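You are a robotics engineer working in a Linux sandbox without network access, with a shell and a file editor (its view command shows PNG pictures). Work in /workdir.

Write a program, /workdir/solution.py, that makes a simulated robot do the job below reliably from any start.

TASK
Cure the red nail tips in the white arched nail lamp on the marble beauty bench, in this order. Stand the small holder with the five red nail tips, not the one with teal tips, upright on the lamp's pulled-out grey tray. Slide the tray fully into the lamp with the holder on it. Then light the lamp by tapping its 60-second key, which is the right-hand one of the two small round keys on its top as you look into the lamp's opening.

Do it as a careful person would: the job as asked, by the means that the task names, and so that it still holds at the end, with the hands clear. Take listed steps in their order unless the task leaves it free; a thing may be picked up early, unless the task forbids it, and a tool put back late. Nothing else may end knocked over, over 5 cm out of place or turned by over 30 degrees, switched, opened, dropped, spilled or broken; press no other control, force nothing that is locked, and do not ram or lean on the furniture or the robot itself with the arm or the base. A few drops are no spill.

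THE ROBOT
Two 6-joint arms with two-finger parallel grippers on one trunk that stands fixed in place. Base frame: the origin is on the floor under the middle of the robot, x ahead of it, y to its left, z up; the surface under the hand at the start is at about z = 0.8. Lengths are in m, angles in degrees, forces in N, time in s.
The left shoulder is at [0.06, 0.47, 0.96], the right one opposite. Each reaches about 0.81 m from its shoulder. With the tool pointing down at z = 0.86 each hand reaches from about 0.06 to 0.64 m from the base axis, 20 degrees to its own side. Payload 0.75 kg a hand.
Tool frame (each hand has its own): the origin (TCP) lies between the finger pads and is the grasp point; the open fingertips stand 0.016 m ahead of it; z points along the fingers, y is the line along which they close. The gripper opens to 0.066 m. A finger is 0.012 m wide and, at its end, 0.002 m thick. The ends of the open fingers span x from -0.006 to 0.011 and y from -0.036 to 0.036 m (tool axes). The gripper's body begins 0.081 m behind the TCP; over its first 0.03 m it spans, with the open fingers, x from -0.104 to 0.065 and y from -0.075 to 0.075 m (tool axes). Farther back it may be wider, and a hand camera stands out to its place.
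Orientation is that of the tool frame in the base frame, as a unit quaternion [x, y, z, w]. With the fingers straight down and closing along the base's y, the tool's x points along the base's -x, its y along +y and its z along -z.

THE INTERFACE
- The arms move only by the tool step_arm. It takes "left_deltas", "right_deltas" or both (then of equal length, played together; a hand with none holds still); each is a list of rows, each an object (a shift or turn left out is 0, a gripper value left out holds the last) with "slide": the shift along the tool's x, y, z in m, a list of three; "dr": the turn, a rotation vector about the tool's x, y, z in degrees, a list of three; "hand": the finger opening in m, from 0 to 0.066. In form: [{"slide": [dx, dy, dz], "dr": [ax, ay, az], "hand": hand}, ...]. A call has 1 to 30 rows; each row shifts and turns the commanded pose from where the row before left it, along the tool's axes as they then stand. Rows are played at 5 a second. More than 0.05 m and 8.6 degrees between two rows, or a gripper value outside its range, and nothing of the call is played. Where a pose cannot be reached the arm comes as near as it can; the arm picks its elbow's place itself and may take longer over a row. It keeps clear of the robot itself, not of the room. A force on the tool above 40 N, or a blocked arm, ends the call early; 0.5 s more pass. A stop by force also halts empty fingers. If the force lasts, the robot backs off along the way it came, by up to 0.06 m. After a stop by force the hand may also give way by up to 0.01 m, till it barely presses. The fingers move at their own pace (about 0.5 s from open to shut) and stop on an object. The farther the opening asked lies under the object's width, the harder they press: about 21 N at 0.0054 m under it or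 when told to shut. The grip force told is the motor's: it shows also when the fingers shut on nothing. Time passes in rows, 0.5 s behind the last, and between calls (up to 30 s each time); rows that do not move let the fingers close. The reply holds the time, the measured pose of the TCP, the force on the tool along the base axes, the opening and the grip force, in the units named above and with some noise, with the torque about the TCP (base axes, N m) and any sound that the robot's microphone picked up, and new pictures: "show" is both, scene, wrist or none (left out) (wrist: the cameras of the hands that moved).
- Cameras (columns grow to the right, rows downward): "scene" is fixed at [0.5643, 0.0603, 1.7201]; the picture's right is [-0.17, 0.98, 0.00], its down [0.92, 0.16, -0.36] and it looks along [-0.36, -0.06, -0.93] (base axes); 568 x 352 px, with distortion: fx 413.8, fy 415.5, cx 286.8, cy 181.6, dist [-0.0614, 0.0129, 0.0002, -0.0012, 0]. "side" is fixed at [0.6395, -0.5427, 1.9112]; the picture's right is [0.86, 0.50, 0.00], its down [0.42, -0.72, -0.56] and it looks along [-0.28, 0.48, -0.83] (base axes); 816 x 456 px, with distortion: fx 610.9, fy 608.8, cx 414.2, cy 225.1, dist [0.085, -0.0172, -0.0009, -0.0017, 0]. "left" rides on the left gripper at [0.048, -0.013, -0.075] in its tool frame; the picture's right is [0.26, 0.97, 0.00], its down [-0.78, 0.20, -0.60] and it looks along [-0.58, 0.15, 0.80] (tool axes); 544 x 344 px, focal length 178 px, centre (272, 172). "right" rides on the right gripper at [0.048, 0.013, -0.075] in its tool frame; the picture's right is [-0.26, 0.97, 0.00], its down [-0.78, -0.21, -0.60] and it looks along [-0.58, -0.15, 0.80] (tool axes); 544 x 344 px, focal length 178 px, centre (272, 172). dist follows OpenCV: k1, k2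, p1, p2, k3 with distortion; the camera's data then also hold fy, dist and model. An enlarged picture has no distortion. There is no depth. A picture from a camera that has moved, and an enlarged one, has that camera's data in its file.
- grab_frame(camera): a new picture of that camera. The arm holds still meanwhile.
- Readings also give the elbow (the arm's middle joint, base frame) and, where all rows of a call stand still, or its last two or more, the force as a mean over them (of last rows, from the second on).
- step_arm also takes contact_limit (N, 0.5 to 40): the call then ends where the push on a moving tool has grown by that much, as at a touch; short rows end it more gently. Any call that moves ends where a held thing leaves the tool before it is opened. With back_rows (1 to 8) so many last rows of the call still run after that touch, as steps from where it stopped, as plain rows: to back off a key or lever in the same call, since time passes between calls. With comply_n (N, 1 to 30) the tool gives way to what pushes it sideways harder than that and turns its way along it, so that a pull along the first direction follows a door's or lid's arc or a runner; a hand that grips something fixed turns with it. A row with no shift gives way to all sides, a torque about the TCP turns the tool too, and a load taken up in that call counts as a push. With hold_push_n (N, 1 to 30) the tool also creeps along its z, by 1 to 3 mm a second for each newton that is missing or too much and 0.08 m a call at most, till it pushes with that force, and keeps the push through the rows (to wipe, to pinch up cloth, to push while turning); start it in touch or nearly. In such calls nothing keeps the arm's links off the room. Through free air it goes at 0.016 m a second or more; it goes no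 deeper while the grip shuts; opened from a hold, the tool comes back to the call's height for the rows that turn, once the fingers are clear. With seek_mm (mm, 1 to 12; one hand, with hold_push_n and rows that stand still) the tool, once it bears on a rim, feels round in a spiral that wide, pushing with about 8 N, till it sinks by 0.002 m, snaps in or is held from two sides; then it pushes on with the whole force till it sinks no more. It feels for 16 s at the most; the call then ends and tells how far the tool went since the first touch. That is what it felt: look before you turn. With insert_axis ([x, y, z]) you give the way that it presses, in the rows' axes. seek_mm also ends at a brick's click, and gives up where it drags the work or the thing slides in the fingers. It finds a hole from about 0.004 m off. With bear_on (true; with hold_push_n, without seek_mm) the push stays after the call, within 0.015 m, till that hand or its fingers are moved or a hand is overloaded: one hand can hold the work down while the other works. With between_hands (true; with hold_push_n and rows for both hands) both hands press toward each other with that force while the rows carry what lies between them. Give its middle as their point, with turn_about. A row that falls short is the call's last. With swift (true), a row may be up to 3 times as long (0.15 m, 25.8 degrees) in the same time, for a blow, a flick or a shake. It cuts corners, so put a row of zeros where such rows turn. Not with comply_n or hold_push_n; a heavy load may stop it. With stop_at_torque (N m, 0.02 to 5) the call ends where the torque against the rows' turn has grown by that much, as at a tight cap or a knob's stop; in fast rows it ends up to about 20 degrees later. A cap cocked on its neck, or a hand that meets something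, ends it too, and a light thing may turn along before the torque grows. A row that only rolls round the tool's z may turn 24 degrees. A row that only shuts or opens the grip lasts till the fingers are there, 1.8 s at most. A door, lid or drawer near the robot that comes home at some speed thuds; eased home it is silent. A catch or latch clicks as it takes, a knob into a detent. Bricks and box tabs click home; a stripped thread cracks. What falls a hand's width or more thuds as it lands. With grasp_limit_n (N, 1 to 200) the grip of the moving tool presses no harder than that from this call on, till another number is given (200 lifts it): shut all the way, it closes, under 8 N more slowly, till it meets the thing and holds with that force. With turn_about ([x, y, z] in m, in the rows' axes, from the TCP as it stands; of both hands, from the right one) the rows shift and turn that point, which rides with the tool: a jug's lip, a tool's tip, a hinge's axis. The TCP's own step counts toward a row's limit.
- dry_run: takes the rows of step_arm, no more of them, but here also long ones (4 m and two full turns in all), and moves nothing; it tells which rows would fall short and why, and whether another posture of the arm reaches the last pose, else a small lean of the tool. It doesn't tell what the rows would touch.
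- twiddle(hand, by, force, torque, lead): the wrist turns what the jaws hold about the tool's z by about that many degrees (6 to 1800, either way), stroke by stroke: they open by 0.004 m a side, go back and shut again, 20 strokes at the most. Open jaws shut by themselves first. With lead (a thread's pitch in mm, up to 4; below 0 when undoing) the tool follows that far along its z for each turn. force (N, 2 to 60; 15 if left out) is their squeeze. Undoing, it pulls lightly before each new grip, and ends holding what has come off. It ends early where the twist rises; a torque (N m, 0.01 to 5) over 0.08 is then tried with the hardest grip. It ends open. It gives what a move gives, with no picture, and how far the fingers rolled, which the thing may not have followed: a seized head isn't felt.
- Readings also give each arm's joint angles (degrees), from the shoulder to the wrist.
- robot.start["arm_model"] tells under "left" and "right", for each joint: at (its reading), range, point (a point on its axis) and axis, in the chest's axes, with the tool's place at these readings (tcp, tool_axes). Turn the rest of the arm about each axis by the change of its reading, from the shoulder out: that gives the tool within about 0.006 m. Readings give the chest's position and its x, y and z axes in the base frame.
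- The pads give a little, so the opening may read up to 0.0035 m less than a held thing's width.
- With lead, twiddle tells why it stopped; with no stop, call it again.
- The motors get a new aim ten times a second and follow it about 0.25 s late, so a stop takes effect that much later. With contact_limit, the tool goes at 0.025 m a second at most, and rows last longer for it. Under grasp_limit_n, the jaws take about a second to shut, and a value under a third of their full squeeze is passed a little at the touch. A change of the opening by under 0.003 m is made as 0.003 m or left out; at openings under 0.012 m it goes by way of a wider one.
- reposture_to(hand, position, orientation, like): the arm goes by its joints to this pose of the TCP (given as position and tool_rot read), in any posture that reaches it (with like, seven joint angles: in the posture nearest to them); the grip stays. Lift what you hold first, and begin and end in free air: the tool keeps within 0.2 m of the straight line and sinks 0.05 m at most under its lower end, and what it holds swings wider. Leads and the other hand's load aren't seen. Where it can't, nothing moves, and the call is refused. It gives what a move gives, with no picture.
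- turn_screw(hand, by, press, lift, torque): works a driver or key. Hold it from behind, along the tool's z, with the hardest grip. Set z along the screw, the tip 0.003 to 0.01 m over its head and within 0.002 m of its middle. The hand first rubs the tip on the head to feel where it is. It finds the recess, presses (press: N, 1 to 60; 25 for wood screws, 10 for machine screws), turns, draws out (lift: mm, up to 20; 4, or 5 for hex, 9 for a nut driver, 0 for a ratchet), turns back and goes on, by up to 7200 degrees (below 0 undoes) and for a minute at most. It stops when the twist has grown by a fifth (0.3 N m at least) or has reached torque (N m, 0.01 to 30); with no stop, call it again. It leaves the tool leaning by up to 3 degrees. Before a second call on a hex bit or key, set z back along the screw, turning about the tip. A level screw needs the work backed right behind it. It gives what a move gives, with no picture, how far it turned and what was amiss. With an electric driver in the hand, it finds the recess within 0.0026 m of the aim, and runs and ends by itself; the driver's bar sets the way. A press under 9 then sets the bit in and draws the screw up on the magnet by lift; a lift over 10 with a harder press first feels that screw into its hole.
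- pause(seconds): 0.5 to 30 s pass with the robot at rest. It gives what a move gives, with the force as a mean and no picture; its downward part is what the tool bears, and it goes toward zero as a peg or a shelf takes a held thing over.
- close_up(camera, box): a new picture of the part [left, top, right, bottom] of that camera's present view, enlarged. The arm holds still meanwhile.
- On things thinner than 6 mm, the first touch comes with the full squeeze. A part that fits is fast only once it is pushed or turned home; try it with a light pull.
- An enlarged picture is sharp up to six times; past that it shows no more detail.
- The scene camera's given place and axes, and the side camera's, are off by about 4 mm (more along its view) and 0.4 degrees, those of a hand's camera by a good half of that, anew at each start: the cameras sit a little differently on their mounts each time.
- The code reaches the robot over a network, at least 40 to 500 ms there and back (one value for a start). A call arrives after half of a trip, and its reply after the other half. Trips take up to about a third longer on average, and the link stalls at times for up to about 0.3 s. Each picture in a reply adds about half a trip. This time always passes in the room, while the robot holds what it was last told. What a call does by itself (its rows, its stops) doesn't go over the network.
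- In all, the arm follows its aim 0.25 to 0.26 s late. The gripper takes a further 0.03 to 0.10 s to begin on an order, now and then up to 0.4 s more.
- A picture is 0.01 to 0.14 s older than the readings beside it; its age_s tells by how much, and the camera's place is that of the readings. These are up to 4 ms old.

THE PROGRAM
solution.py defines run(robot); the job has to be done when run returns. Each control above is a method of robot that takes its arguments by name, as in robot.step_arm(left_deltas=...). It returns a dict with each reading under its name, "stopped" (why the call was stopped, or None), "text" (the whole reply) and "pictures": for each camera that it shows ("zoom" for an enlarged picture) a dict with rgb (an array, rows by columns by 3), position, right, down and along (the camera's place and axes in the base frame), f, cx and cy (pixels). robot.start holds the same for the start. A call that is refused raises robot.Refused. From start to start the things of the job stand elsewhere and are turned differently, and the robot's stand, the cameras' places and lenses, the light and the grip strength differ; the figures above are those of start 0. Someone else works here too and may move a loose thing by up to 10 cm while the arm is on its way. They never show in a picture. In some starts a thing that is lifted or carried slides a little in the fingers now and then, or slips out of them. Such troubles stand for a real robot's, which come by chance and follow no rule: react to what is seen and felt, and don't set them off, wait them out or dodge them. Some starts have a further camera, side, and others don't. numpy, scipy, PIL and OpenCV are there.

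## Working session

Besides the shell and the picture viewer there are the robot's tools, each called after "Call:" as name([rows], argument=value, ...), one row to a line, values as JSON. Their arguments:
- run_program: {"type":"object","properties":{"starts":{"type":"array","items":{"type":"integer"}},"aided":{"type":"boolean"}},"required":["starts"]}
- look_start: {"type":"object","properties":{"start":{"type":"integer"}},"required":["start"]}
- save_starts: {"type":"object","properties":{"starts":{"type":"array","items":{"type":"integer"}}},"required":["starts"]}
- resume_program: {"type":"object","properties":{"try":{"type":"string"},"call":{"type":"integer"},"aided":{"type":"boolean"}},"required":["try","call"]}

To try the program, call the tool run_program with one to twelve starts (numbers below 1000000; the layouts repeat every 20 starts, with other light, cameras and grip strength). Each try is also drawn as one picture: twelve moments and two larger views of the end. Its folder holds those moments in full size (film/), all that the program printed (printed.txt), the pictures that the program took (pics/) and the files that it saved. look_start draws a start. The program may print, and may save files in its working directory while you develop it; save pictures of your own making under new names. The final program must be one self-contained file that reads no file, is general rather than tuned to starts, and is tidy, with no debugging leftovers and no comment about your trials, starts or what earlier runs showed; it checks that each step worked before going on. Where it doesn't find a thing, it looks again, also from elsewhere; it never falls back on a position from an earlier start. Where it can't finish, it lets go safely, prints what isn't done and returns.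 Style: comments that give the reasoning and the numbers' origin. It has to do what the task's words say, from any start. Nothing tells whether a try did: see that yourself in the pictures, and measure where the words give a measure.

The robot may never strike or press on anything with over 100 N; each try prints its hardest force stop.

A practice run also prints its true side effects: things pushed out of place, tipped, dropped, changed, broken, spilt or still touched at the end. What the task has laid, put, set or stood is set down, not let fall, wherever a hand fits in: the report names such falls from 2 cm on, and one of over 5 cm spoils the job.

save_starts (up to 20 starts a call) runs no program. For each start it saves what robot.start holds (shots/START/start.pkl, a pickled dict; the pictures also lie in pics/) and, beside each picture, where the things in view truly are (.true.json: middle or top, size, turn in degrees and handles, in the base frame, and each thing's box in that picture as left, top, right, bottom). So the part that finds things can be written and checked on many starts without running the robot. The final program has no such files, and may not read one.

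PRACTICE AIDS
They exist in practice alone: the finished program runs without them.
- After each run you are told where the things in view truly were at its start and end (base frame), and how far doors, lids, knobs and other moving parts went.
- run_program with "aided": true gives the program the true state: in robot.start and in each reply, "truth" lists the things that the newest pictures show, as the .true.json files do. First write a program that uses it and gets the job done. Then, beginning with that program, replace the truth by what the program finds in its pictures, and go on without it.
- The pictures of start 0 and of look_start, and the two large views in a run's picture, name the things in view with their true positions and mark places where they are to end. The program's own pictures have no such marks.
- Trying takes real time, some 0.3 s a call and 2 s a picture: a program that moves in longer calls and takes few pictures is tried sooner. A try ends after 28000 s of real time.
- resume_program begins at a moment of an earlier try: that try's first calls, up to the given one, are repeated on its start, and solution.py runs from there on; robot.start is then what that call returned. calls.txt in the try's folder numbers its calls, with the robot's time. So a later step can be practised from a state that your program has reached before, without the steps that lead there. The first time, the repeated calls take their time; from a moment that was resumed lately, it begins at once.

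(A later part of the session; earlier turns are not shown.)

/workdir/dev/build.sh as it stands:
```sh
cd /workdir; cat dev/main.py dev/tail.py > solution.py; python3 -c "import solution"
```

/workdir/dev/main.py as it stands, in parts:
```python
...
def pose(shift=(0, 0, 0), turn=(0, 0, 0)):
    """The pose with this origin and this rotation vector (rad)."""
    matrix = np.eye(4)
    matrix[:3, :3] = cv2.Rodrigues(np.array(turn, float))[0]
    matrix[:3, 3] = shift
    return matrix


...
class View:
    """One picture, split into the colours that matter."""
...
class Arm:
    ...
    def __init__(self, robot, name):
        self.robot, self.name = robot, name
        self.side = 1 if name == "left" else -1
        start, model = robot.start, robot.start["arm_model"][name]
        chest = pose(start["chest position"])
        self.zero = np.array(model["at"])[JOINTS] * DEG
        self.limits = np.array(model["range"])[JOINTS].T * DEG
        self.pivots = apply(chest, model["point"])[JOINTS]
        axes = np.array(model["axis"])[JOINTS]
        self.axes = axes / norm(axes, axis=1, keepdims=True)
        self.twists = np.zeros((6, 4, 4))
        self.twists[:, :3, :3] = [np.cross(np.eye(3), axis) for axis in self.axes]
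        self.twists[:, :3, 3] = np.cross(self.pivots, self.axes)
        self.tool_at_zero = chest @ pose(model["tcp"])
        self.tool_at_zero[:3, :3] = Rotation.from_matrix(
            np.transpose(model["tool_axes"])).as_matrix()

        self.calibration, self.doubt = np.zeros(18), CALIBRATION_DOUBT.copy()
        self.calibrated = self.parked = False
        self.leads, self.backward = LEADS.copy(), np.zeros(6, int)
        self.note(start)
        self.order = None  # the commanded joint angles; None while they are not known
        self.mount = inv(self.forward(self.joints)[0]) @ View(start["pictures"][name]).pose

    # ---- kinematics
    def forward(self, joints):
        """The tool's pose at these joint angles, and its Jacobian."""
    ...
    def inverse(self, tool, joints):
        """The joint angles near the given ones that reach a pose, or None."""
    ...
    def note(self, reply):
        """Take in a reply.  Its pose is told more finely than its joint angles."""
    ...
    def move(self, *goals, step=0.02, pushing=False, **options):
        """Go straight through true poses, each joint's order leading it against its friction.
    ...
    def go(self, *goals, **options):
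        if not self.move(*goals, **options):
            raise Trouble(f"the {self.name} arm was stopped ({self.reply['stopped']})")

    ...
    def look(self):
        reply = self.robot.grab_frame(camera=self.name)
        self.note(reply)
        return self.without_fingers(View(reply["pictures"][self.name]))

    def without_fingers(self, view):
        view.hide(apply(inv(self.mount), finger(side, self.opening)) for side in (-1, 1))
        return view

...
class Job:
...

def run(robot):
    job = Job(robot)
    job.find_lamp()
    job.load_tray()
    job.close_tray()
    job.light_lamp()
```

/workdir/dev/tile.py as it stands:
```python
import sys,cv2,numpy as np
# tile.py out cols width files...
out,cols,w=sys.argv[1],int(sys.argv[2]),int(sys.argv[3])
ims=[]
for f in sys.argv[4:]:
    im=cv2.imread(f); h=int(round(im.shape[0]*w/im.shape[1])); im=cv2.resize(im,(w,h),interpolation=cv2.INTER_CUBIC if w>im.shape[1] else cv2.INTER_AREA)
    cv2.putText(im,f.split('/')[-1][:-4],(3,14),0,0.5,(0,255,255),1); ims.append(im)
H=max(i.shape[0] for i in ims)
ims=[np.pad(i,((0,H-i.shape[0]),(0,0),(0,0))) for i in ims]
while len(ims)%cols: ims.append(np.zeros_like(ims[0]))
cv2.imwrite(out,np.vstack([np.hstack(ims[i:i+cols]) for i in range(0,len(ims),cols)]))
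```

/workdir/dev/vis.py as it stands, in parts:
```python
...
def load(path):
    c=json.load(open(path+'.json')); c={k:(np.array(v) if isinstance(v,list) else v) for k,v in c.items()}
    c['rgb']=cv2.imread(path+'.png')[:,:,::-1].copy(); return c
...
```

Call:
run_program(starts=[0])

```text
start 0: the program ran to its end; ended at 14 s after 11 calls; force stops 0; side effects: none; picture: runs/005_start0/film.png
truly, at the start (base frame, m): nail tip stand middle [0.281, 0.061, 0.812], turned -45.0 degrees; nail lamp tray inside top [0.425, -0.01, 0.809], turned -90.0 degrees; nail lamp tray middle [0.424, -0.01, 0.808], slid to 0.115 (shut 0.0, open 0.115); nail lamp sixty second button middle [0.53, -0.028, 0.901], slid to -0.0 (shut 0.0, open 0.003); nail tip stand middle [0.326, -0.07, 0.812], turned -90.0 degrees; wax pot middle [0.34, -0.29, 0.851], turned -90.0 degrees; ultraviolet steriliser start button middle [0.458, 0.21, 0.846], slid to -0.0 (shut 0.0, open 0.003); wax warmer power switch middle [0.455, -0.25, 0.855], turned to -7.0 degrees (shut -7.0, open 7.0); nail lamp thirty second button middle [0.53, 0.008, 0.901], slid to -0.0 (shut 0.0, open 0.003); hair slide middle [0.29, 0.29, 0.806], turned -90.0 degrees; face brush middle [0.36, 0.29, 0.807], turned -90.0 degrees; wax warmer heat dial middle [0.429, -0.32, 0.824], turned to 0.0 degrees (shut 0.0, open 90.0); nail lamp middle [0.567, -0.01, 0.851], turned -90.0 degrees; ultraviolet steriliser lid middle [0.539, 0.29, 0.866], turned to -0.0 degrees (shut 0.0, open 100.0); ultraviolet steriliser middle [0.521, 0.29, 0.829], turned -90.0 degrees; wax warmer middle [0.535, -0.29, 0.842], turned -90.0 degrees
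truly, at the end (base frame, m): nail tip stand middle [0.281, 0.061, 0.812], turned -45.0 degrees; nail lamp tray inside top [0.425, -0.01, 0.809], turned -90.0 degrees; nail lamp tray middle [0.424, -0.01, 0.808], slid to 0.115 (shut 0.0, open 0.115); nail lamp sixty second button middle [0.53, -0.028, 0.901], slid to -0.0 (shut 0.0, open 0.003); nail tip stand middle [0.326, -0.07, 0.812], turned -90.0 degrees; nail lamp thirty second button middle [0.53, 0.008, 0.901], slid to -0.0 (shut 0.0, open 0.003); cosmetics fridge power switch middle [0.415, 0.54, 1.097], turned to 7.0 degrees (shut -7.0, open 7.0); hair slide middle [0.29, 0.29, 0.806], turned -90.0 degrees; ultraviolet steriliser start button middle [0.458, 0.21, 0.846], slid to -0.0 (shut 0.0, open 0.003); nail lamp middle [0.567, -0.01, 0.851], turned -90.0 degrees; wax warmer power switch middle [0.455, -0.25, 0.855], turned to -7.0 degrees (shut -7.0, open 7.0); wax pot middle [0.34, -0.29, 0.851], turned -90.0 degrees; face brush middle [0.36, 0.29, 0.807], turned -90.0 degrees; cosmetics fridge door middle [0.405, 0.609, 0.94], turned to 0.0 degrees (shut 0.0, open 110.0); wax warmer heat dial middle [0.429, -0.32, 0.824], turned to 0.0 degrees (shut 0.0, open 90.0); gel eye mask middle [0.3, 0.59, 0.806], turned -90.0 degrees
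truly, parts that move: nail lamp tray slides from 0 (shut) to 115 (open) mm: 115 at the start, 115 to 115 on the way, 115 at the end; nail lamp sixty second button slides from 0 (shut) to 3 (open) mm: -0 at the start, -0 to -0 on the way, -0 at the end; ultraviolet steriliser start button slides from 0 (shut) to 3 (open) mm: -0 at the start, -0 to -0 on the way, -0 at the end; wax warmer power switch turns from -7 (shut) to 7 (open) degrees: -7 at the start, -7 to -7 on the way, -7 at the end; nail lamp thirty second button slides from 0 (shut) to 3 (open) mm: -0 at the start, -0 to -0 on the way, -0 at the end; wax warmer heat dial turns from 0 (shut) to 90 (open) degrees: 0 at the start, 0 to 0 on the way, 0 at the end; ultraviolet steriliser lid turns from 0 (shut) to 100 (open) degrees: -0 at the start, -0 to -0 on the way, -0 at the end; cosmetics fridge power switch turns from -7 (shut) to 7 (open) degrees: 7 at the start, 7 to 7 on the way, 7 at the end
  fit#0 c4 pink seen 1.00 match 0.99 [-0.6 -0.6 -0.9] [ 0.1  0.  -0.1]
  fit#1 c4 pink seen 1.00 match 0.95 [-0.1 -0.3 -1.6] [-0.1 -0.  -0. ]
FIND_LAMP t 1.8 3.6 lamp [519.3  -8.8 800. ] -0.2
  fit#2 c6 teal seen 1.00 match 0.30 [-5.1  0.1 -0.1] [0.1 1.3 0.4]
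  fit#3 c6 teal seen 1.00 match 0.30 [ 3.5 -4.  -0.2] [-0.4 -1.9  0.5]
  fit#4 c7 teal seen 1.00 match 0.71 [ 0.4  0.6 -0. ] [ 0.1 -0.3 -0.2]
  fit#5 c7 teal seen 1.00 match 1.00 [-0.5 -3.9 -0.4] [-0.1  0.6 -0.3]
  fit#6 c8 red seen 1.00 match 0.78 [-0.7  0.7 -0. ] [-0.2  0.3 -3.1]
  fit#7 c8 red seen 1.00 match 1.00 [ 0.6 -3.8 -0.1] [ 0.1 -0.4 -3.2]
SURVEY t 1.8 3.6 lamp [519.3  -8.8 800. ] -0.2 red [271.9  62.8 799.9] -45.2 teal [316.1 -67.5 799.6] -90.3
PLAN 1.91 right tilt 28 [ 4.2 -0.  19.7] 0.05 goal -105
    mv c10 r t13.7 to [289.3  -8.2 950. ] miss [-0.4  0.3 -1.7] F [-8.1, -22.0, -7.0] el 64 wr 82 gap 0.0661 
Traceback (most recent call last):
  File "solution.py", line 1055, in run
    try: _run(_Proxy(robot))
         ~~~~^^^^^^^^^^^^^^^
  File "solution.py", line 1003, in run
    job.load_tray()
    ~~~~~~~~~~~~~^^
  File "solution.py", line 1037, in g
    r = f(self, *a, **k)
  File "solution.py", line 880, in load_tray
    self.calibrate(arm)
    ~~~~~~~~~~~~~~^^^^^
  File "solution.py", line 771, in calibrate
    looks.append((arm.look(), arm.joints))
                  ~~~~~~~~^^
  File "solution.py", line 607, in look
    self.note(reply)
    ~~~~~~~~~^^^^^^^
  File "solution.py", line 483, in note
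    read = pose(reply[self.name + "_position"],
                ~~~~~^^^^^^^^^^^^^^^^^^^^^^^^^
KeyError: 'right_position'
```

```bash
cd /workdir && python3 -c "
import pickle
L=pickle.load(open('runs/005_start0/log.pkl','rb'))
for n,k,r in L:
    print(n, {a:(b if not isinstance(b,list) or len(b)<5 else len(b)) for a,b in k.items()}, list(r.keys()))
print(L[-1][2]['text']); print({k:v for k,v in L[-1][2]['pictures']['right'].items() if k!='rgb'})
print(L[-2][2]['text'])
"; ls runs/005_start0
```

```text
start {} ['stopped', 'text', 'time', 'left_position', 'left_tool_rot', 'left_ft_force', 'left_wrist_torque', 'left_finger_gap', 'left_finger_force', 'left_joint angles', 'left_elbow', 'right_position', 'right_tool_rot', 'right_ft_force', 'right_wrist_torque', 'right_finger_gap', 'right_finger_force', 'right_joint angles', 'right_elbow', 'chest position', 'chest axes', 'pictures', 'arm_model']
reposture_to {'hand': 'left', 'position': [0.20370017829596937, 0.34999985010466694, 1.085998838900673], 'orientation': [-3.386326739401116e-10, 0.9999999999999999, -7.614946054626975e-09, 9.082409030197546e-09], 'like': 7} ['stopped', 'text', 'time', 'left_position', 'left_tool_rot', 'left_ft_force', 'left_wrist_torque', 'left_finger_gap', 'left_finger_force', 'left_joint angles', 'left_elbow', 'right_position', 'right_tool_rot', 'right_ft_force', 'right_wrist_torque', 'right_finger_gap', 'right_finger_force', 'right_joint angles', 'right_elbow', 'chest position', 'chest axes', 'pictures']
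reposture_to {'hand': 'right', 'position': [0.20370017503946466, -0.34999985243316256, 1.0859988563342018], 'orientation': [3.73156715956501e-10, 0.9999999999999999, 7.601561674276938e-09, 9.044950640428446e-09], 'like': 7} ['stopped', 'text', 'time', 'left_position', 'left_tool_rot', 'left_ft_force', 'left_wrist_torque', 'left_finger_gap', 'left_finger_force', 'left_joint angles', 'left_elbow', 'right_position', 'right_tool_rot', 'right_ft_force', 'right_wrist_torque', 'right_finger_gap', 'right_finger_force', 'right_joint angles', 'right_elbow', 'chest position', 'chest axes', 'pictures']
grab_frame {'camera': 'scene'} ['stopped', 'text', 'taken', 'pictures']
close_up {'camera': 'scene', 'box': [224, 211, 317, 352]} ['stopped', 'text', '2.47 times; it has an f, cx and cy of its own', 'pictures']
grab_frame {'camera': 'scene'} ['stopped', 'text', 'taken', 'pictures']
close_up {'camera': 'scene', 'box': [372, 206, 442, 254]} ['stopped', 'text', '7.24 times; it has an f, cx and cy of its own', 'pictures']
close_up {'camera': 'scene', 'box': [214, 193, 283, 241]} ['stopped', 'text', '7.33 times; it has an f, cx and cy of its own', 'pictures']
close_up {'camera': 'scene', 'box': [278, 177, 343, 239]} ['stopped', 'text', '5.67 times; it has an f, cx and cy of its own', 'pictures']
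step_arm {'right_deltas': [{'hand': 0.066}, {}, {}]} ['stopped', 'text', 'time', 'left_position', 'left_tool_rot', 'left_ft_force', 'left_mean force', 'left_wrist_torque', 'left_finger_gap', 'left_finger_force', 'left_joint angles', 'left_elbow', 'right_position', 'right_tool_rot', 'right_ft_force', 'right_mean force', 'right_wrist_torque', 'right_finger_gap', 'right_finger_force', 'right_joint angles', 'right_elbow', "right joints allow a turn about the tool's z of", 'chest position', 'chest axes', 'pictures']
step_arm {'right_deltas': 19} ['stopped', 'text', 'time', 'left_position', 'left_tool_rot', 'left_ft_force', 'left_wrist_torque', 'left_finger_gap', 'left_finger_force', 'left_joint angles', 'left_elbow', 'right_position', 'right_tool_rot', 'right_ft_force', 'right_wrist_torque', 'right_finger_gap', 'right_finger_force', 'right_joint angles', 'right_elbow', "right joints allow a turn about the tool's z of", 'chest position', 'chest axes', 'pictures']
grab_frame {'camera': 'right'} ['stopped', 'text', 'taken', 'pictures']
taken
{'position': array([0.2325, 0.    , 1.0359]), 'right': array([0.1735, 0.9842, 0.0352]), 'down': array([ 0.6985, -0.1481,  0.7002]), 'along': array([ 0.6944, -0.0968, -0.7131]), 'f': 178.4, 'cx': 272.0, 'cy': 172.0, 'age_s': 0.049}
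time: 13.7
left_position: [0.2039, 0.3493, 1.0823]
left_tool_rot: [-0.001, 1.0, 0.005, -0.005]
left_ft_force: [3.5, -4.0, 2.4]
left_wrist_torque: [0.12, 0.15, 0.02]
left_finger_gap: 0.0661
left_finger_force: 0.0
left_joint angles: [40.0, -31.7, 0.0, 114.9, -0.1, 97.7, 40.1]
left_elbow: [-0.0222, 0.539, 1.2472]
right_position: [0.2912, -0.0083, 0.9681]
right_tool_rot: [-0.041, 0.997, 0.002, 0.07]
right_ft_force: [-8.1, -22.0, -7.0]
right_wrist_torque: [0.39, -0.05, 0.05]
right_finger_gap: 0.0661
right_finger_force: 0.1
right_joint angles: [66.1, 30.5, 0.0, 63.8, -7.1, 82.0, 62.1]
right_elbow: [0.142, -0.284, 1.1879]
right joints allow a turn about the tool's z of: [110.0, -230.0]
chest position: [-0.0002, -0.0001, 0.9601]
chest axes: [[1.0, 0.0, 0.0], [0.0, 1.0, 0.0], [0.0, 0.0, 1.0]]
calls.txt
film
film.png
fit000.jpg
fit001.jpg
fit002.jpg
fit003.jpg
fit004.jpg
fit005.jpg
fit006.jpg
fit007.jpg
log.pkl
pics
printed.txt
solution.py
```

```bash
cd /workdir && python3 - <<'E'
s=open('dev/main.py').read()
s=s.replace('''        self.mount = inv(self.forward(self.joints)[0]) @ View(start["pictures"][name]).pose
''','''        self.told_mount = inv(self.forward(self.joints)[0]) @ View(start["pictures"][name]).pose
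        self.mount = self.told_mount
''')
s=s.replace('''        reply = self.robot.grab_frame(camera=self.name)
        self.note(reply)
        return self.without_fingers(View(reply["pictures"][self.name]))
''','''        view = View(self.robot.grab_frame(camera=self.name)["pictures"][self.name])
        # The camera's place is told by the newest readings; the arm may have crept since a move.
        joints = self.inverse(view.pose @ inv(self.told_mount), self.joints)
        self.joints = self.joints if joints is None else joints
        return self.without_fingers(view)
''')
open('dev/main.py','w').write(s)
E
sh dev/build.sh
```

```text
(no output)
```

Call:
run_program(starts=[0])

```text
start 0: the program ran to its end; ended at 26 s after 19 calls; force stops 0; side effects: none; picture: runs/006_start0/film.png
truly, at the start (base frame, m): nail tip stand middle [0.281, 0.061, 0.812], turned -45.0 degrees; nail lamp tray inside top [0.425, -0.01, 0.809], turned -90.0 degrees; nail lamp tray middle [0.424, -0.01, 0.808], slid to 0.115 (shut 0.0, open 0.115); nail lamp sixty second button middle [0.53, -0.028, 0.901], slid to -0.0 (shut 0.0, open 0.003); nail tip stand middle [0.326, -0.07, 0.812], turned -90.0 degrees; wax pot middle [0.34, -0.29, 0.851], turned -90.0 degrees; ultraviolet steriliser start button middle [0.458, 0.21, 0.846], slid to -0.0 (shut 0.0, open 0.003); wax warmer power switch middle [0.455, -0.25, 0.855], turned to -7.0 degrees (shut -7.0, open 7.0); nail lamp thirty second button middle [0.53, 0.008, 0.901], slid to -0.0 (shut 0.0, open 0.003); hair slide middle [0.29, 0.29, 0.806], turned -90.0 degrees; face brush middle [0.36, 0.29, 0.807], turned -90.0 degrees; wax warmer heat dial middle [0.429, -0.32, 0.824], turned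 to 0.0 degrees (shut 0.0, open 90.0); nail lamp middle [0.567, -0.01, 0.851], turned -90.0 degrees; ultraviolet steriliser lid middle [0.539, 0.29, 0.866], turned to -0.0 degrees (shut 0.0, open 100.0); ultraviolet steriliser middle [0.521, 0.29, 0.829], turned -90.0 degrees; wax warmer middle [0.535, -0.29, 0.842], turned -90.0 degrees
truly, at the end (base frame, m): nail tip stand middle [0.295, 0.156, 0.812], turned -47.0 degrees; nail lamp tray inside top [0.425, -0.01, 0.809], turned -90.0 degrees; nail lamp tray middle [0.424, -0.01, 0.808], slid to 0.115 (shut 0.0, open 0.115); nail lamp sixty second button middle [0.53, -0.028, 0.901], slid to -0.0 (shut 0.0, open 0.003); nail tip stand middle [0.326, -0.07, 0.812], turned -90.0 degrees; nail lamp thirty second button middle [0.53, 0.008, 0.901], slid to -0.0 (shut 0.0, open 0.003); ultraviolet steriliser start button middle [0.458, 0.21, 0.846], slid to -0.0 (shut 0.0, open 0.003); hair slide middle [0.29, 0.29, 0.806], turned -90.0 degrees; face brush middle [0.36, 0.29, 0.807], turned -90.0 degrees; nail lamp middle [0.567, -0.01, 0.851], turned -90.0 degrees; cosmetics fridge power switch middle [0.415, 0.54, 1.097], turned to 7.0 degrees (shut -7.0, open 7.0); wax warmer power switch middle [0.455, -0.25, 0.855], turned to -7.0 degrees (shut -7.0, open 7.0); wax pot middle [0.34, -0.29, 0.851], turned -90.0 degrees; ultraviolet steriliser middle [0.521, 0.29, 0.829], turned -90.0 degrees; ultraviolet steriliser lid middle [0.539, 0.29, 0.866], turned to -0.0 degrees (shut 0.0, open 100.0); cosmetics fridge door middle [0.405, 0.609, 0.94], turned to 0.0 degrees (shut 0.0, open 110.0)
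truly, parts that move: nail lamp tray slides from 0 (shut) to 115 (open) mm: 115 at the start, 115 to 115 on the way, 115 at the end; nail lamp sixty second button slides from 0 (shut) to 3 (open) mm: -0 at the start, -0 to -0 on the way, -0 at the end; ultraviolet steriliser start button slides from 0 (shut) to 3 (open) mm: -0 at the start, -0 to -0 on the way, -0 at the end; wax warmer power switch turns from -7 (shut) to 7 (open) degrees: -7 at the start, -7 to -7 on the way, -7 at the end; nail lamp thirty second button slides from 0 (shut) to 3 (open) mm: -0 at the start, -0 to -0 on the way, -0 at the end; wax warmer heat dial turns from 0 (shut) to 90 (open) degrees: 0 at the start, 0 to 0 on the way, 0 at the end; ultraviolet steriliser lid turns from 0 (shut) to 100 (open) degrees: -0 at the start, -0 to -0 on the way, -0 at the end; cosmetics fridge power switch turns from -7 (shut) to 7 (open) degrees: 7 at the start, 7 to 7 on the way, 7 at the end
  fit#0 c4 pink seen 1.00 match 0.98 [-0.7 -0.6 -0.4] [ 0.   0.1 -0.1]
  fit#1 c4 pink seen 1.00 match 0.94 [ 0.1 -0.2 -2. ] [ 0.  -0.1 -0. ]
FIND_LAMP t 1.8 3.6 lamp [519.3  -8.7 800. ] -0.2
  fit#2 c6 teal seen 1.00 match 0.30 [ 3.7 -1.8 -0.4] [ 0.1 -2.1  0.6]
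  fit#3 c6 teal seen 1.00 match 0.30 [-4.7 -1.7 -0.7] [0.  0.9 0.3]
  fit#4 c7 teal seen 1.00 match 0.71 [ 0.3  0.7 -0.2] [-0.  -0.2 -0.2]
  fit#5 c7 teal seen 1.00 match 1.00 [-0.5 -3.8 -0.2] [ 0.   0.5 -0.3]
  fit#6 c8 red seen 1.00 match 0.79 [-0.6  0.8  0. ] [-0.2  0.1 -3.4]
  fit#7 c8 red seen 1.00 match 1.00 [ 0.6 -3.9 -0.1] [-0.1 -0.5 -3.1]
SURVEY t 1.8 3.6 lamp [519.3  -8.7 800. ] -0.2 red [271.8  62.7 799.9] -45.1 teal [316.2 -67.5 799.8] -90.3
PLAN 1.92 right tilt 28 [ 4.2 -0.  19.7] 0.05 goal -105
    mv c10 r t13.8 to [289.3  -8.  950. ] miss [-0.9  0.2 -1. ] F [-8.4, -21.9, -6.4] el 64 wr 82 gap 0.0661 
    mv c12 r t16.1 to [329.2 -58.2 920. ] miss [-0.3 -0.8 -0.6] F [10.3, 18.4, 0.2] el 88 wr 58 gap 0.0661 
    mv c14 r t18.9 to [389.1 -78.3 920. ] miss [ 0.2  1.6 -0.8] F [-14.1, -13.7, -3.3] el 81 wr 63 gap 0.0661 
  fit#8 c15 pink seen 0.99 match 0.94 [ 0.1  0.1 -0.1  1.7 -1.1  1.8] [-12.1   4.9   0.6] [ 0.  -0.1 -0.1] slide -0.0
  fit#9 c15 pink seen 0.99 match 0.94 [ 0.1  0.1 -0.1  1.8 -1.3  1.5] [-12.2   4.2   0.6] [-0.4 -0.6 -0.6] slide -0.1
  fit#10 c15 pink seen 0.50 match 0.88 [ 0.1  0.1 -0.1  1.8 -1.5  1.4] [-12.5   3.2   0.5] [ 0.1 -1.2 -0.1] slide -0.4
    mv c17 r t24.9 to [299.6  35.  879.2] miss [-1.4  1.7 -1.6] F [3.5, 4.2, 5.7] el 61 wr 76 gap 0.0501 
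    mv c18 r t25.9 to [293.1  41.5 861.4] miss [1.7 1.7 3. ] F [-5.9, -10.0, 2.4] el 61 wr 74 gap 0.0501 
  fit#11 c19 red seen 0.42 match 0.69 [-23.3  42.6   9.9] [-0.3 -4.8 -4.4]
Traceback (most recent call last):
  File "solution.py", line 1058, in run
    try: _run(_Proxy(robot))
         ~~~~^^^^^^^^^^^^^^^
  File "solution.py", line 1006, in run
    job.load_tray()
    ~~~~~~~~~~~~~^^
  File "solution.py", line 1040, in g
    r = f(self, *a, **k)
  File "solution.py", line 884, in load_tray
    self.pick_up(plan)
    ~~~~~~~~~~~~^^^^^^
  File "solution.py", line 854, in pick_up
    self.red = self.sight_red(arm, self.red)
               ~~~~~~~~~~~~~~^^^^^^^^^^^^^^^
  File "solution.py", line 835, in sight_red
    raise Trouble("the holder is not where it was")
<run_path>.Trouble: the holder is not where it was
```

```bash
cd /workdir && python3 dev/tile.py /tmp/m.png 2 700 runs/006_start0/fit008.jpg runs/006_start0/fit009.jpg runs/006_start0/fit010.jpg runs/006_start0/fit011.jpg
```

```text
(no output)
```

View /tmp/m.png

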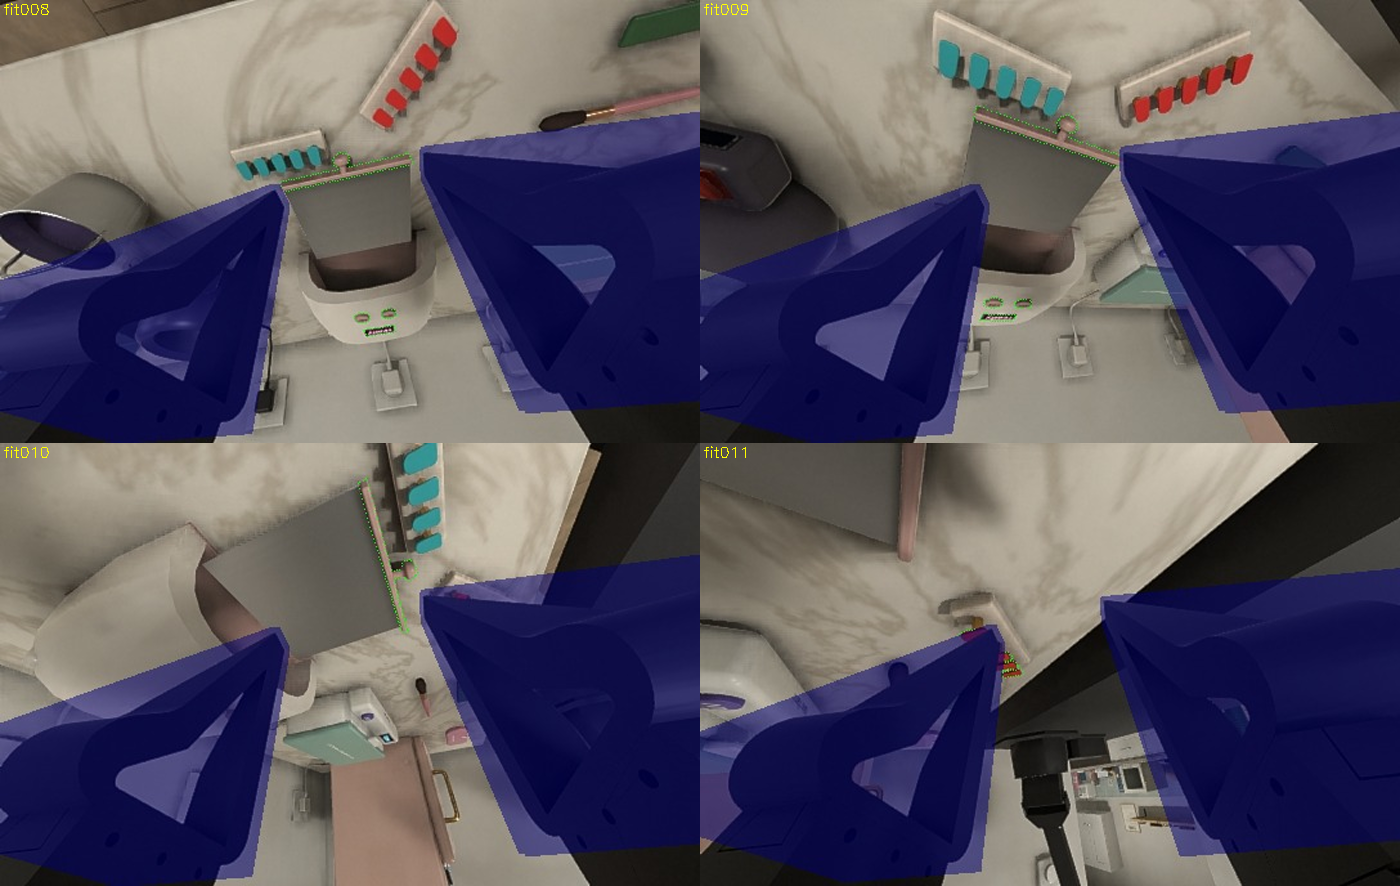

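```bash
cd /workdir && python3 - <<'E'
s=open('dev/main.py').read()
s=s[:s.index('def run(robot):')]+'''def run(robot):
    job = Job(robot)
    for step in (job.find_lamp, job.load_tray, job.close_tray, job.light_lamp):
        for attempt in range(3):
            try:
                step()
                break
            except (Trouble, robot.Refused) as trouble:
                print("TROUBLE", trouble)
                for arm in job.arms:
                    if not arm.parked:
                        arm.go(arm.tool @ pose((0, 0, -0.05)), step=0.01)
        else:
            return
'''
open('dev/main.py','w').write(s)
E
sh dev/build.sh
```

```text
(no output)
```

Call:
run_program(starts=[0])

```text
start 0: the program ran to its end; ended at 82 s after 66 calls; force stops 0; side effects: none; picture: runs/007_start0/film.png
truly, at the start (base frame, m): nail tip stand middle [0.281, 0.061, 0.812], turned -45.0 degrees; nail lamp tray inside top [0.425, -0.01, 0.809], turned -90.0 degrees; nail lamp tray middle [0.424, -0.01, 0.808], slid to 0.115 (shut 0.0, open 0.115); nail lamp sixty second button middle [0.53, -0.028, 0.901], slid to -0.0 (shut 0.0, open 0.003); nail tip stand middle [0.326, -0.07, 0.812], turned -90.0 degrees; wax pot middle [0.34, -0.29, 0.851], turned -90.0 degrees; ultraviolet steriliser start button middle [0.458, 0.21, 0.846], slid to -0.0 (shut 0.0, open 0.003); wax warmer power switch middle [0.455, -0.25, 0.855], turned to -7.0 degrees (shut -7.0, open 7.0); nail lamp thirty second button middle [0.53, 0.008, 0.901], slid to -0.0 (shut 0.0, open 0.003); hair slide middle [0.29, 0.29, 0.806], turned -90.0 degrees; face brush middle [0.36, 0.29, 0.807], turned -90.0 degrees; wax warmer heat dial middle [0.429, -0.32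, 0.824], turned to 0.0 degrees (shut 0.0, open 90.0); nail lamp middle [0.567, -0.01, 0.851], turned -90.0 degrees; ultraviolet steriliser lid middle [0.539, 0.29, 0.866], turned to -0.0 degrees (shut 0.0, open 100.0); ultraviolet steriliser middle [0.521, 0.29, 0.829], turned -90.0 degrees; wax warmer middle [0.535, -0.29, 0.842], turned -90.0 degrees
truly, at the end (base frame, m): nail tip stand middle [0.417, 0.002, 0.821], turned -75.0 degrees; nail lamp tray inside top [0.425, -0.01, 0.809], turned -90.0 degrees; nail lamp tray middle [0.424, -0.01, 0.808], slid to 0.115 (shut 0.0, open 0.115); nail lamp sixty second button middle [0.53, -0.028, 0.901], slid to -0.0 (shut 0.0, open 0.003); cosmetics fridge power switch middle [0.415, 0.54, 1.097], turned to 7.0 degrees (shut -7.0, open 7.0); wax pot middle [0.34, -0.29, 0.851], turned -90.0 degrees; hair slide middle [0.29, 0.29, 0.806], turned -90.0 degrees; face brush middle [0.36, 0.29, 0.807], turned -90.0 degrees; wax warmer heat dial middle [0.429, -0.32, 0.824], turned to 0.0 degrees (shut 0.0, open 90.0); heated roller middle [0.33, -0.56, 0.833], turned -90.0 degrees; wax warmer power switch middle [0.455, -0.25, 0.855], turned to -7.0 degrees (shut -7.0, open 7.0); cosmetics fridge door middle [0.405, 0.609, 0.94], turned to 0.0 degrees (shut 0.0, open 110.0); ultraviolet steriliser start button middle [0.458, 0.21, 0.846], slid to -0.0 (shut 0.0, open 0.003); gel eye mask middle [0.3, 0.59, 0.806], turned -90.0 degrees; ultraviolet steriliser middle [0.521, 0.29, 0.829], turned -90.0 degrees; ultraviolet steriliser lid middle [0.539, 0.29, 0.866], turned to -0.0 degrees (shut 0.0, open 100.0)
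truly, parts that move: nail lamp tray slides from 0 (shut) to 115 (open) mm: 115 at the start, 115 to 115 on the way, 115 at the end; nail lamp sixty second button slides from 0 (shut) to 3 (open) mm: -0 at the start, -0 to -0 on the way, -0 at the end; ultraviolet steriliser start button slides from 0 (shut) to 3 (open) mm: -0 at the start, -0 to -0 on the way, -0 at the end; wax warmer power switch turns from -7 (shut) to 7 (open) degrees: -7 at the start, -7 to -7 on the way, -7 at the end; nail lamp thirty second button slides from 0 (shut) to 3 (open) mm: -0 at the start, -0 to -0 on the way, -0 at the end; wax warmer heat dial turns from 0 (shut) to 90 (open) degrees: 0 at the start, 0 to 0 on the way, 0 at the end; ultraviolet steriliser lid turns from 0 (shut) to 100 (open) degrees: -0 at the start, -0 to -0 on the way, -0 at the end; cosmetics fridge power switch turns from -7 (shut) to 7 (open) degrees: 7 at the start, 7 to 7 on the way, 7 at the end
1.4  1.8 -3.1] F [-8.0, 9.6, 1.6] el 119 wr 33 gap 0.0501 
  fit#23 c41 red seen 1.00 match 0.99 [ 0.8 -0.6 -0.8] [ 0.  -0.2 -0.2]
    mv c42 l t56.2 to [275.3 125.5 832.4] miss [ 0.1 -0.3 -0.2] F [1.2, -2.7, 6.5] el 119 wr 31 gap 0.0501 
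    mv c43 l t57.9 to [280.9 120.1 809.7] miss [-1.1  0.5  0.5] F [-6.8, 8.4, 4.3] el 118 wr 28 gap 0.0501 
  fit#24 c44 red seen 1.00 match 0.96 [ 1.  -1.1 -0.5] [ 0.  -0.9 -0.1]
    mv c45 l t59.4 to [283.1 116.5 801.7] miss [ 0.7 -1.5  0.8] F [0.1, 1.8, 5.2] el 118 wr 26 gap 0.0501 
    mv c46 l t60.2 to [283.1 116.5 799.7] miss [-0.5  1.  -1.1] F [1.4, -2.8, 5.7] el 118 wr 25 gap 0.0501 
    mv c48 l t63.2 to [282.3 114.7 843.6] miss [ 0.2  1.5 -0.2] F [-2.0, -0.9, -10.7] el 116 wr 33 gap 0.0311 
  fit#25 c49 red seen 0.93 match 0.94 [-0.1 -0.  -0.1] [ 0.3 -0.1  0.2]
    mv c50 l t66.5 to [402.3  -4.6 843.3] miss [-0.4 -0.8  3.9] F [-14.7, 15.5, -0.1] el 67 wr 55 gap 0.0311 
  fit#26 c51 red seen 0.93 match 0.94 [-0.2  0.2  0.3] [-0.1  0.4  0.1]
    mv c52 l t68.1 to [402.2  -4.8 826. ] miss [-0.3 -0.   0.8] F [3.0, -4.0, 4.3] el 68 wr 53 gap 0.0311 
  fit#27 c53 red seen 0.93 match 0.94 [-0.2 -0.1 -1.1] [-0.3 -0.1 -0.1]
    mv c54 l t69.3 to [402.2  -5.  817.1] miss [-1.1 -0.7 -1.8] F [2.3, -3.3, 4.9] el 69 wr 51 gap 0.0311 
  fit#28 c55 red seen 0.93 match 0.94 [ 0.2 -0.2  0.6] [-0.1  0.1  0. ]
    mv c56 l t70.6 to [402.4  -4.7 812. ] miss [-1.8 -1.7  0.1] F [3.9, -1.9, 5.0] el 70 wr 50 gap 0.0311 
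    mv c58 l t73.6 to [399.2  13.9 858.2] miss [2.2 1.7 0.9] F [12.6, -16.2, -5.0] el 73 wr 53 gap 0.0479 
  fit#29 c59 red seen 1.00 match 1.00 [-0.5  0.4 -5. ] [-0.1  1.3 -0.1]
TROUBLE the holder does not stand on the tray
    mv c60 l t75.4 to [392.   28.2 904.4] miss [-0.  -1.5 -0.3] F [12.8, -16.4, -2.8] el 75 wr 58 gap 0.0479 
    mv c61 l t77.0 to [392.   29.7 973.7] miss [ 0.2 -1.2 -0.6] F [-1.5, 0.0, -7.8] el 66 wr 69 gap 0.0479 
  fit#30 c64 teal seen 1.00 match 0.29 [-3.7 -1.8 -0. ] [-0.4 -2.5  0.5]
  fit#31 c64 teal seen 1.00 match 0.30 [ 3.5 -2.  -0.4] [-0.1  1.2  0.2]
  fit#32 c65 teal seen 1.00 match 0.71 [ 0.4  0.8 -0.4] [ 0.3 -0.3 -0.2]
  fit#33 c65 teal seen 1.00 match 1.00 [-0.6 -3.8 -0.4] [-0.   0.8 -0.4]
  fit#34 c66 red seen 1.00 match 1.00 [ 0.3 -0.2  1.7] [-0.1 -0.1 -2.8]
  fit#35 c66 red seen 1.00 match 0.65 [-0.5 -2.8  0.1] [-0.2  0.2 -2.8]
SURVEY t 78.8 33.7 lamp [519.2  -8.9 800. ] -0.2 red [405.9   3.7 801.7] -74.8 teal [316.2 -67.4 799.6] -90.4
TROUBLE no arm can take the holder to the tray
```

```bash
cd /workdir && head -c 6500 runs/007_start0/printed.txt | tail -n +17; python3 dev/tile.py /tmp/m.png 3 544 runs/007_start0/fit0{19,20,21,22,23,24,25,28,29}.jpg
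```

```text
  fit#10 c15 pink seen 0.50 match 0.88 [ 0.3 -0.   0.   1.7 -1.6  1.6] [-10.3   2.9  -0.6] [-0.1 -0.9 -0.2] slide -0.2
    mv c17 r t24.8 to [299.5  34.9 879.1] miss [-1.5  1.7 -1.4] F [4.0, 4.0, 6.5] el 60 wr 76 gap 0.0501 
    mv c18 r t25.8 to [293.   41.5 861.4] miss [-0.1 -0.5 -0.2] F [4.8, 3.4, 6.1] el 61 wr 74 gap 0.0501 
  fit#11 c19 red seen 0.61 match 0.76 [-22.1  42.4   7. ] [-0.1 -3.6 -0.5]
    mv c20 r t27.4 to [298.   96.3 848.9] miss [-1.5  1.   0.3] F [-14.1, -25.1, -0.2] el 30 wr 85 gap 0.0501 
  fit#12 c21 red seen 1.00 match 0.94 [-6.5  5.6 -1.8] [-0.1 -0.2  0.6]
TROUBLE the right arm cannot reach
    mv c22 r t29.5 to [312.   79.8 893.3] miss [ -2.2  -1.4 -11. ] F [0.3, 2.2, -6.9] el 26 wr 91 gap 0.0501 
    mv c23 r t31.4 to [293.1  35.9 973.9] miss [1.  1.3 1.1] F [16.6, 26.0, 3.6] el 49 wr 88 gap 0.0501 
  fit#13 c26 teal seen 1.00 match 0.34 [-2.2  0.3 -0.7] [0.1 2.3 0.6]
  fit#14 c26 teal seen 1.00 match 0.29 [ 3.2 -3.4 -0.1] [ 0.7 -0.2 -0.1]
  fit#15 c27 teal seen 1.00 match 0.70 [0.4 0.8 0. ] [ 0.6 -0.4 -0.2]
  fit#16 c27 teal seen 1.00 match 1.00 [-0.3 -3.7 -0.2] [ 0.1  0.2 -0.2]
  fit#17 c28 red seen 1.00 match 0.79 [ 0.8  1.8 -0.2] [-0.   0.2 -2.1]
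  fit#18 c28 red seen 1.00 match 1.00 [-0.8 -4.8 -0.1] [ 0.1 -0.4 -2.2]
SURVEY t 1.7 33.7 lamp [519.2  -8.9 800. ] -0.2 red [284.2 120.9 799.9] -44.2 teal [316.3 -67.7 799.8] -90.2
PLAN 2.47 left tilt 20 [-2.   0.  19.5] 0.05 goal -75
    mv c30 l t42.7 to [289.2  -8.1 950. ] miss [ 0.8 -1.5 -2. ] F [-7.6, 19.6, -6.0] el 59 wr 84 gap 0.0661 
    mv c32 l t45.0 to [329.3  41.8 920. ] miss [-0.  -0.2 -0.4] F [9.2, -17.6, 0.3] el 84 wr 60 gap 0.0661 
    mv c34 l t47.8 to [389.4  61.6 920. ] miss [-1.8  1.4 -0.9] F [-13.4, 12.5, -4.2] el 76 wr 65 gap 0.0661 
  fit#19 c35 pink seen 1.00 match 0.95 [ 0.4  0.2 -0.1  1.6 -1.   1.6] [-9.8 -1.  -0.8] [0.2 0.  0. ] slide 0.0
  fit#20 c35 pink seen 0.98 match 0.80 [ 0.4  0.2 -0.1  1.7 -1.2  1.5] [-9.9  0.3 -0.9] [-0.2  0.8 -0.7] slide 0.0
  fit#21 c35 pink seen 0.50 match 0.81 [ 0.4  0.2 -0.1  1.7 -1.3  1.5] [-10.1   0.7  -1. ] [0.  0.9 0. ] slide -0.3
    mv c37 l t52.9 to [262.8 141.4 882.8] miss [ 0.   0.1 -2.3] F [2.3, -1.7, 6.9] el 121 wr 38 gap 0.0501 
    mv c38 l t53.9 to [267.8 136.6 864. ] miss [ 0.9 -0.2  0.1] F [0.6, -1.9, 5.8] el 121 wr 34 gap 0.0501 
  fit#22 c39 red seen 1.00 match 0.98 [ 0.5 -2.2 -2.1] [-0.   1.8 -0. ]
    mv c40 l t55.1 to [273.4 128.1 840.8] miss [-1.4  1.8 -3.1] F [-8.0, 9.6, 1.6] el 119 wr 33 gap 0.0501 
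  fit#23 c41 red seen 1.00 match 0.99 [ 0.8 -0.6 -0.8] [ 0.  -0.2 -0.2]
    mv c42 l t56.2 to [275.3 125.5 832.4] miss [ 0.1 -0.3 -0.2] F [1.2, -2.7, 6.5] el 119 wr 31 gap 0.0501 
    mv c43 l t57.9 to [280.9 120.1 809.7] miss [-1.1  0.5  0.5] F [-6.8, 8.4, 4.3] el 118 wr 28 gap 0.0501 
  fit#24 c44 red seen 1.00 match 0.96 [ 1.  -1.1 -0.5] [ 0.  -0.9 -0.1]
    mv c45 l t59.4 to [283.1 116.5 801.7] miss [ 0.7 -1.5  0.8] F [0.1, 1.8, 5.2] el 118 wr 26 gap 0.0501 
    mv c46 l t60.2 to [283.1 116.5 799.7] miss [-0.5  1.  -1.1] F [1.4, -2.8, 5.7] el 118 wr 25 gap 0.0501 
    mv c48 l t63.2 to [282.3 114.7 843.6] miss [ 0.2  1.5 -0.2] F [-2.0, -0.9, -10.7] el 116 wr 33 gap 0.0311 
  fit#25 c49 red seen 0.93 match 0.94 [-0.1 -0.  -0.1] [ 0.3 -0.1  0.2]
    mv c50 l t66.5 to [402.3  -4.6 843.3] miss [-0.4 -0.8  3.9] F [-14.7, 15.5, -0.1] el 67 wr 55 gap 0.0311 
  fit#26 c51 red seen 0.93 match 0.94 [-0.2  0.2  0.3] [-0.1  0.4  0.1]
    mv c52 l t68.1 to [402.2  -4.8 826. ] miss [-0.3 -0.   0.8] F [3.0, -4.0, 4.3] el 68 wr 53 gap 0.0311 
  fit#27 c53 red seen 0.93 match 0.94 [-0.2 -0.1 -1.1] [-0.3 -0.1 -0.1]
    mv c54 l t69.3 to [402.2  -5.  817.1] miss [-1.1 -0.7 -1.8] F [2.3, -3.3, 4.9] el 69 wr 51 gap 0.0311 
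  fit#28 c55 red seen 0.93 match 0.94 [ 0.2 -0.2  0.6] [-0.1  0.1  0. ]
    mv c56 l t70.6 to [402.4  -4.7 812. ] miss [-1.8 -1.7  0.1] F [3.9, -1.9, 5.0] el 70 wr 50 gap 0.0311 
    mv c58 l t73.6 to [399.2  13.9 858.2] miss [2.2 1.7 0.9] F [12.6, -16.2, -5.0] el 73 wr 53 gap 0.0479 
  fit#29 c59 red seen 1.00 match 1.00 [-0.5  0.4 -5. ] [-0.1  1.3 -0.1]
TROUBLE the holder does not stand on the tray
    mv c60 l t75.4 to [392.   28.2 904.4] miss [-0.  -1.5 -0.3] F [12.8, -16.4, -2.8] el 75 wr 58 gap 0.0479 
    mv c61 l t77.0 to [392.   29.7 973.7] miss [ 0.2 -1.2 -0.6] F [-1.5, 0.0, -7.8] el 66 wr 69 gap 0.0479 
  fit#30 c64 teal seen 1.00 match 0.29 [-3.7 -1.8 -0. ] [-0.4 -2.5  0.5]
  fit#31 c64 teal seen 1.00 match 0.30 [ 3.5 -2.  -0.4] [-0.1  1.2  0.2]
  fit#32 c65 teal seen 1.00 match 0.71 [ 0.4  0.8 -0.4] [ 0.3 -0.3 -0.2]
  fit#33 c65 teal seen 1.00 match 1.00 [-0.6 -3.8 -0.4] [-0.   0.8 -0.4]
  fit#34 c66 red seen 1.00 match 1.00 [ 0.3 -0.2  1.7] [-0.1 -0.1 -2.8]
  fit#35 c66 red seen 1.00 match 0.65 [-0.5 -2.8  0.1] [-0.2  0.2 -2.8]
SURVEY t 78.8 33.7 lamp [519.2  -8.9 800. ] -0.2 red [405.9   3.7 801.7] -74.8 teal [316.2 -67.4 799.6] -90.4
TROUBLE no arm can take the holder to the tray
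```

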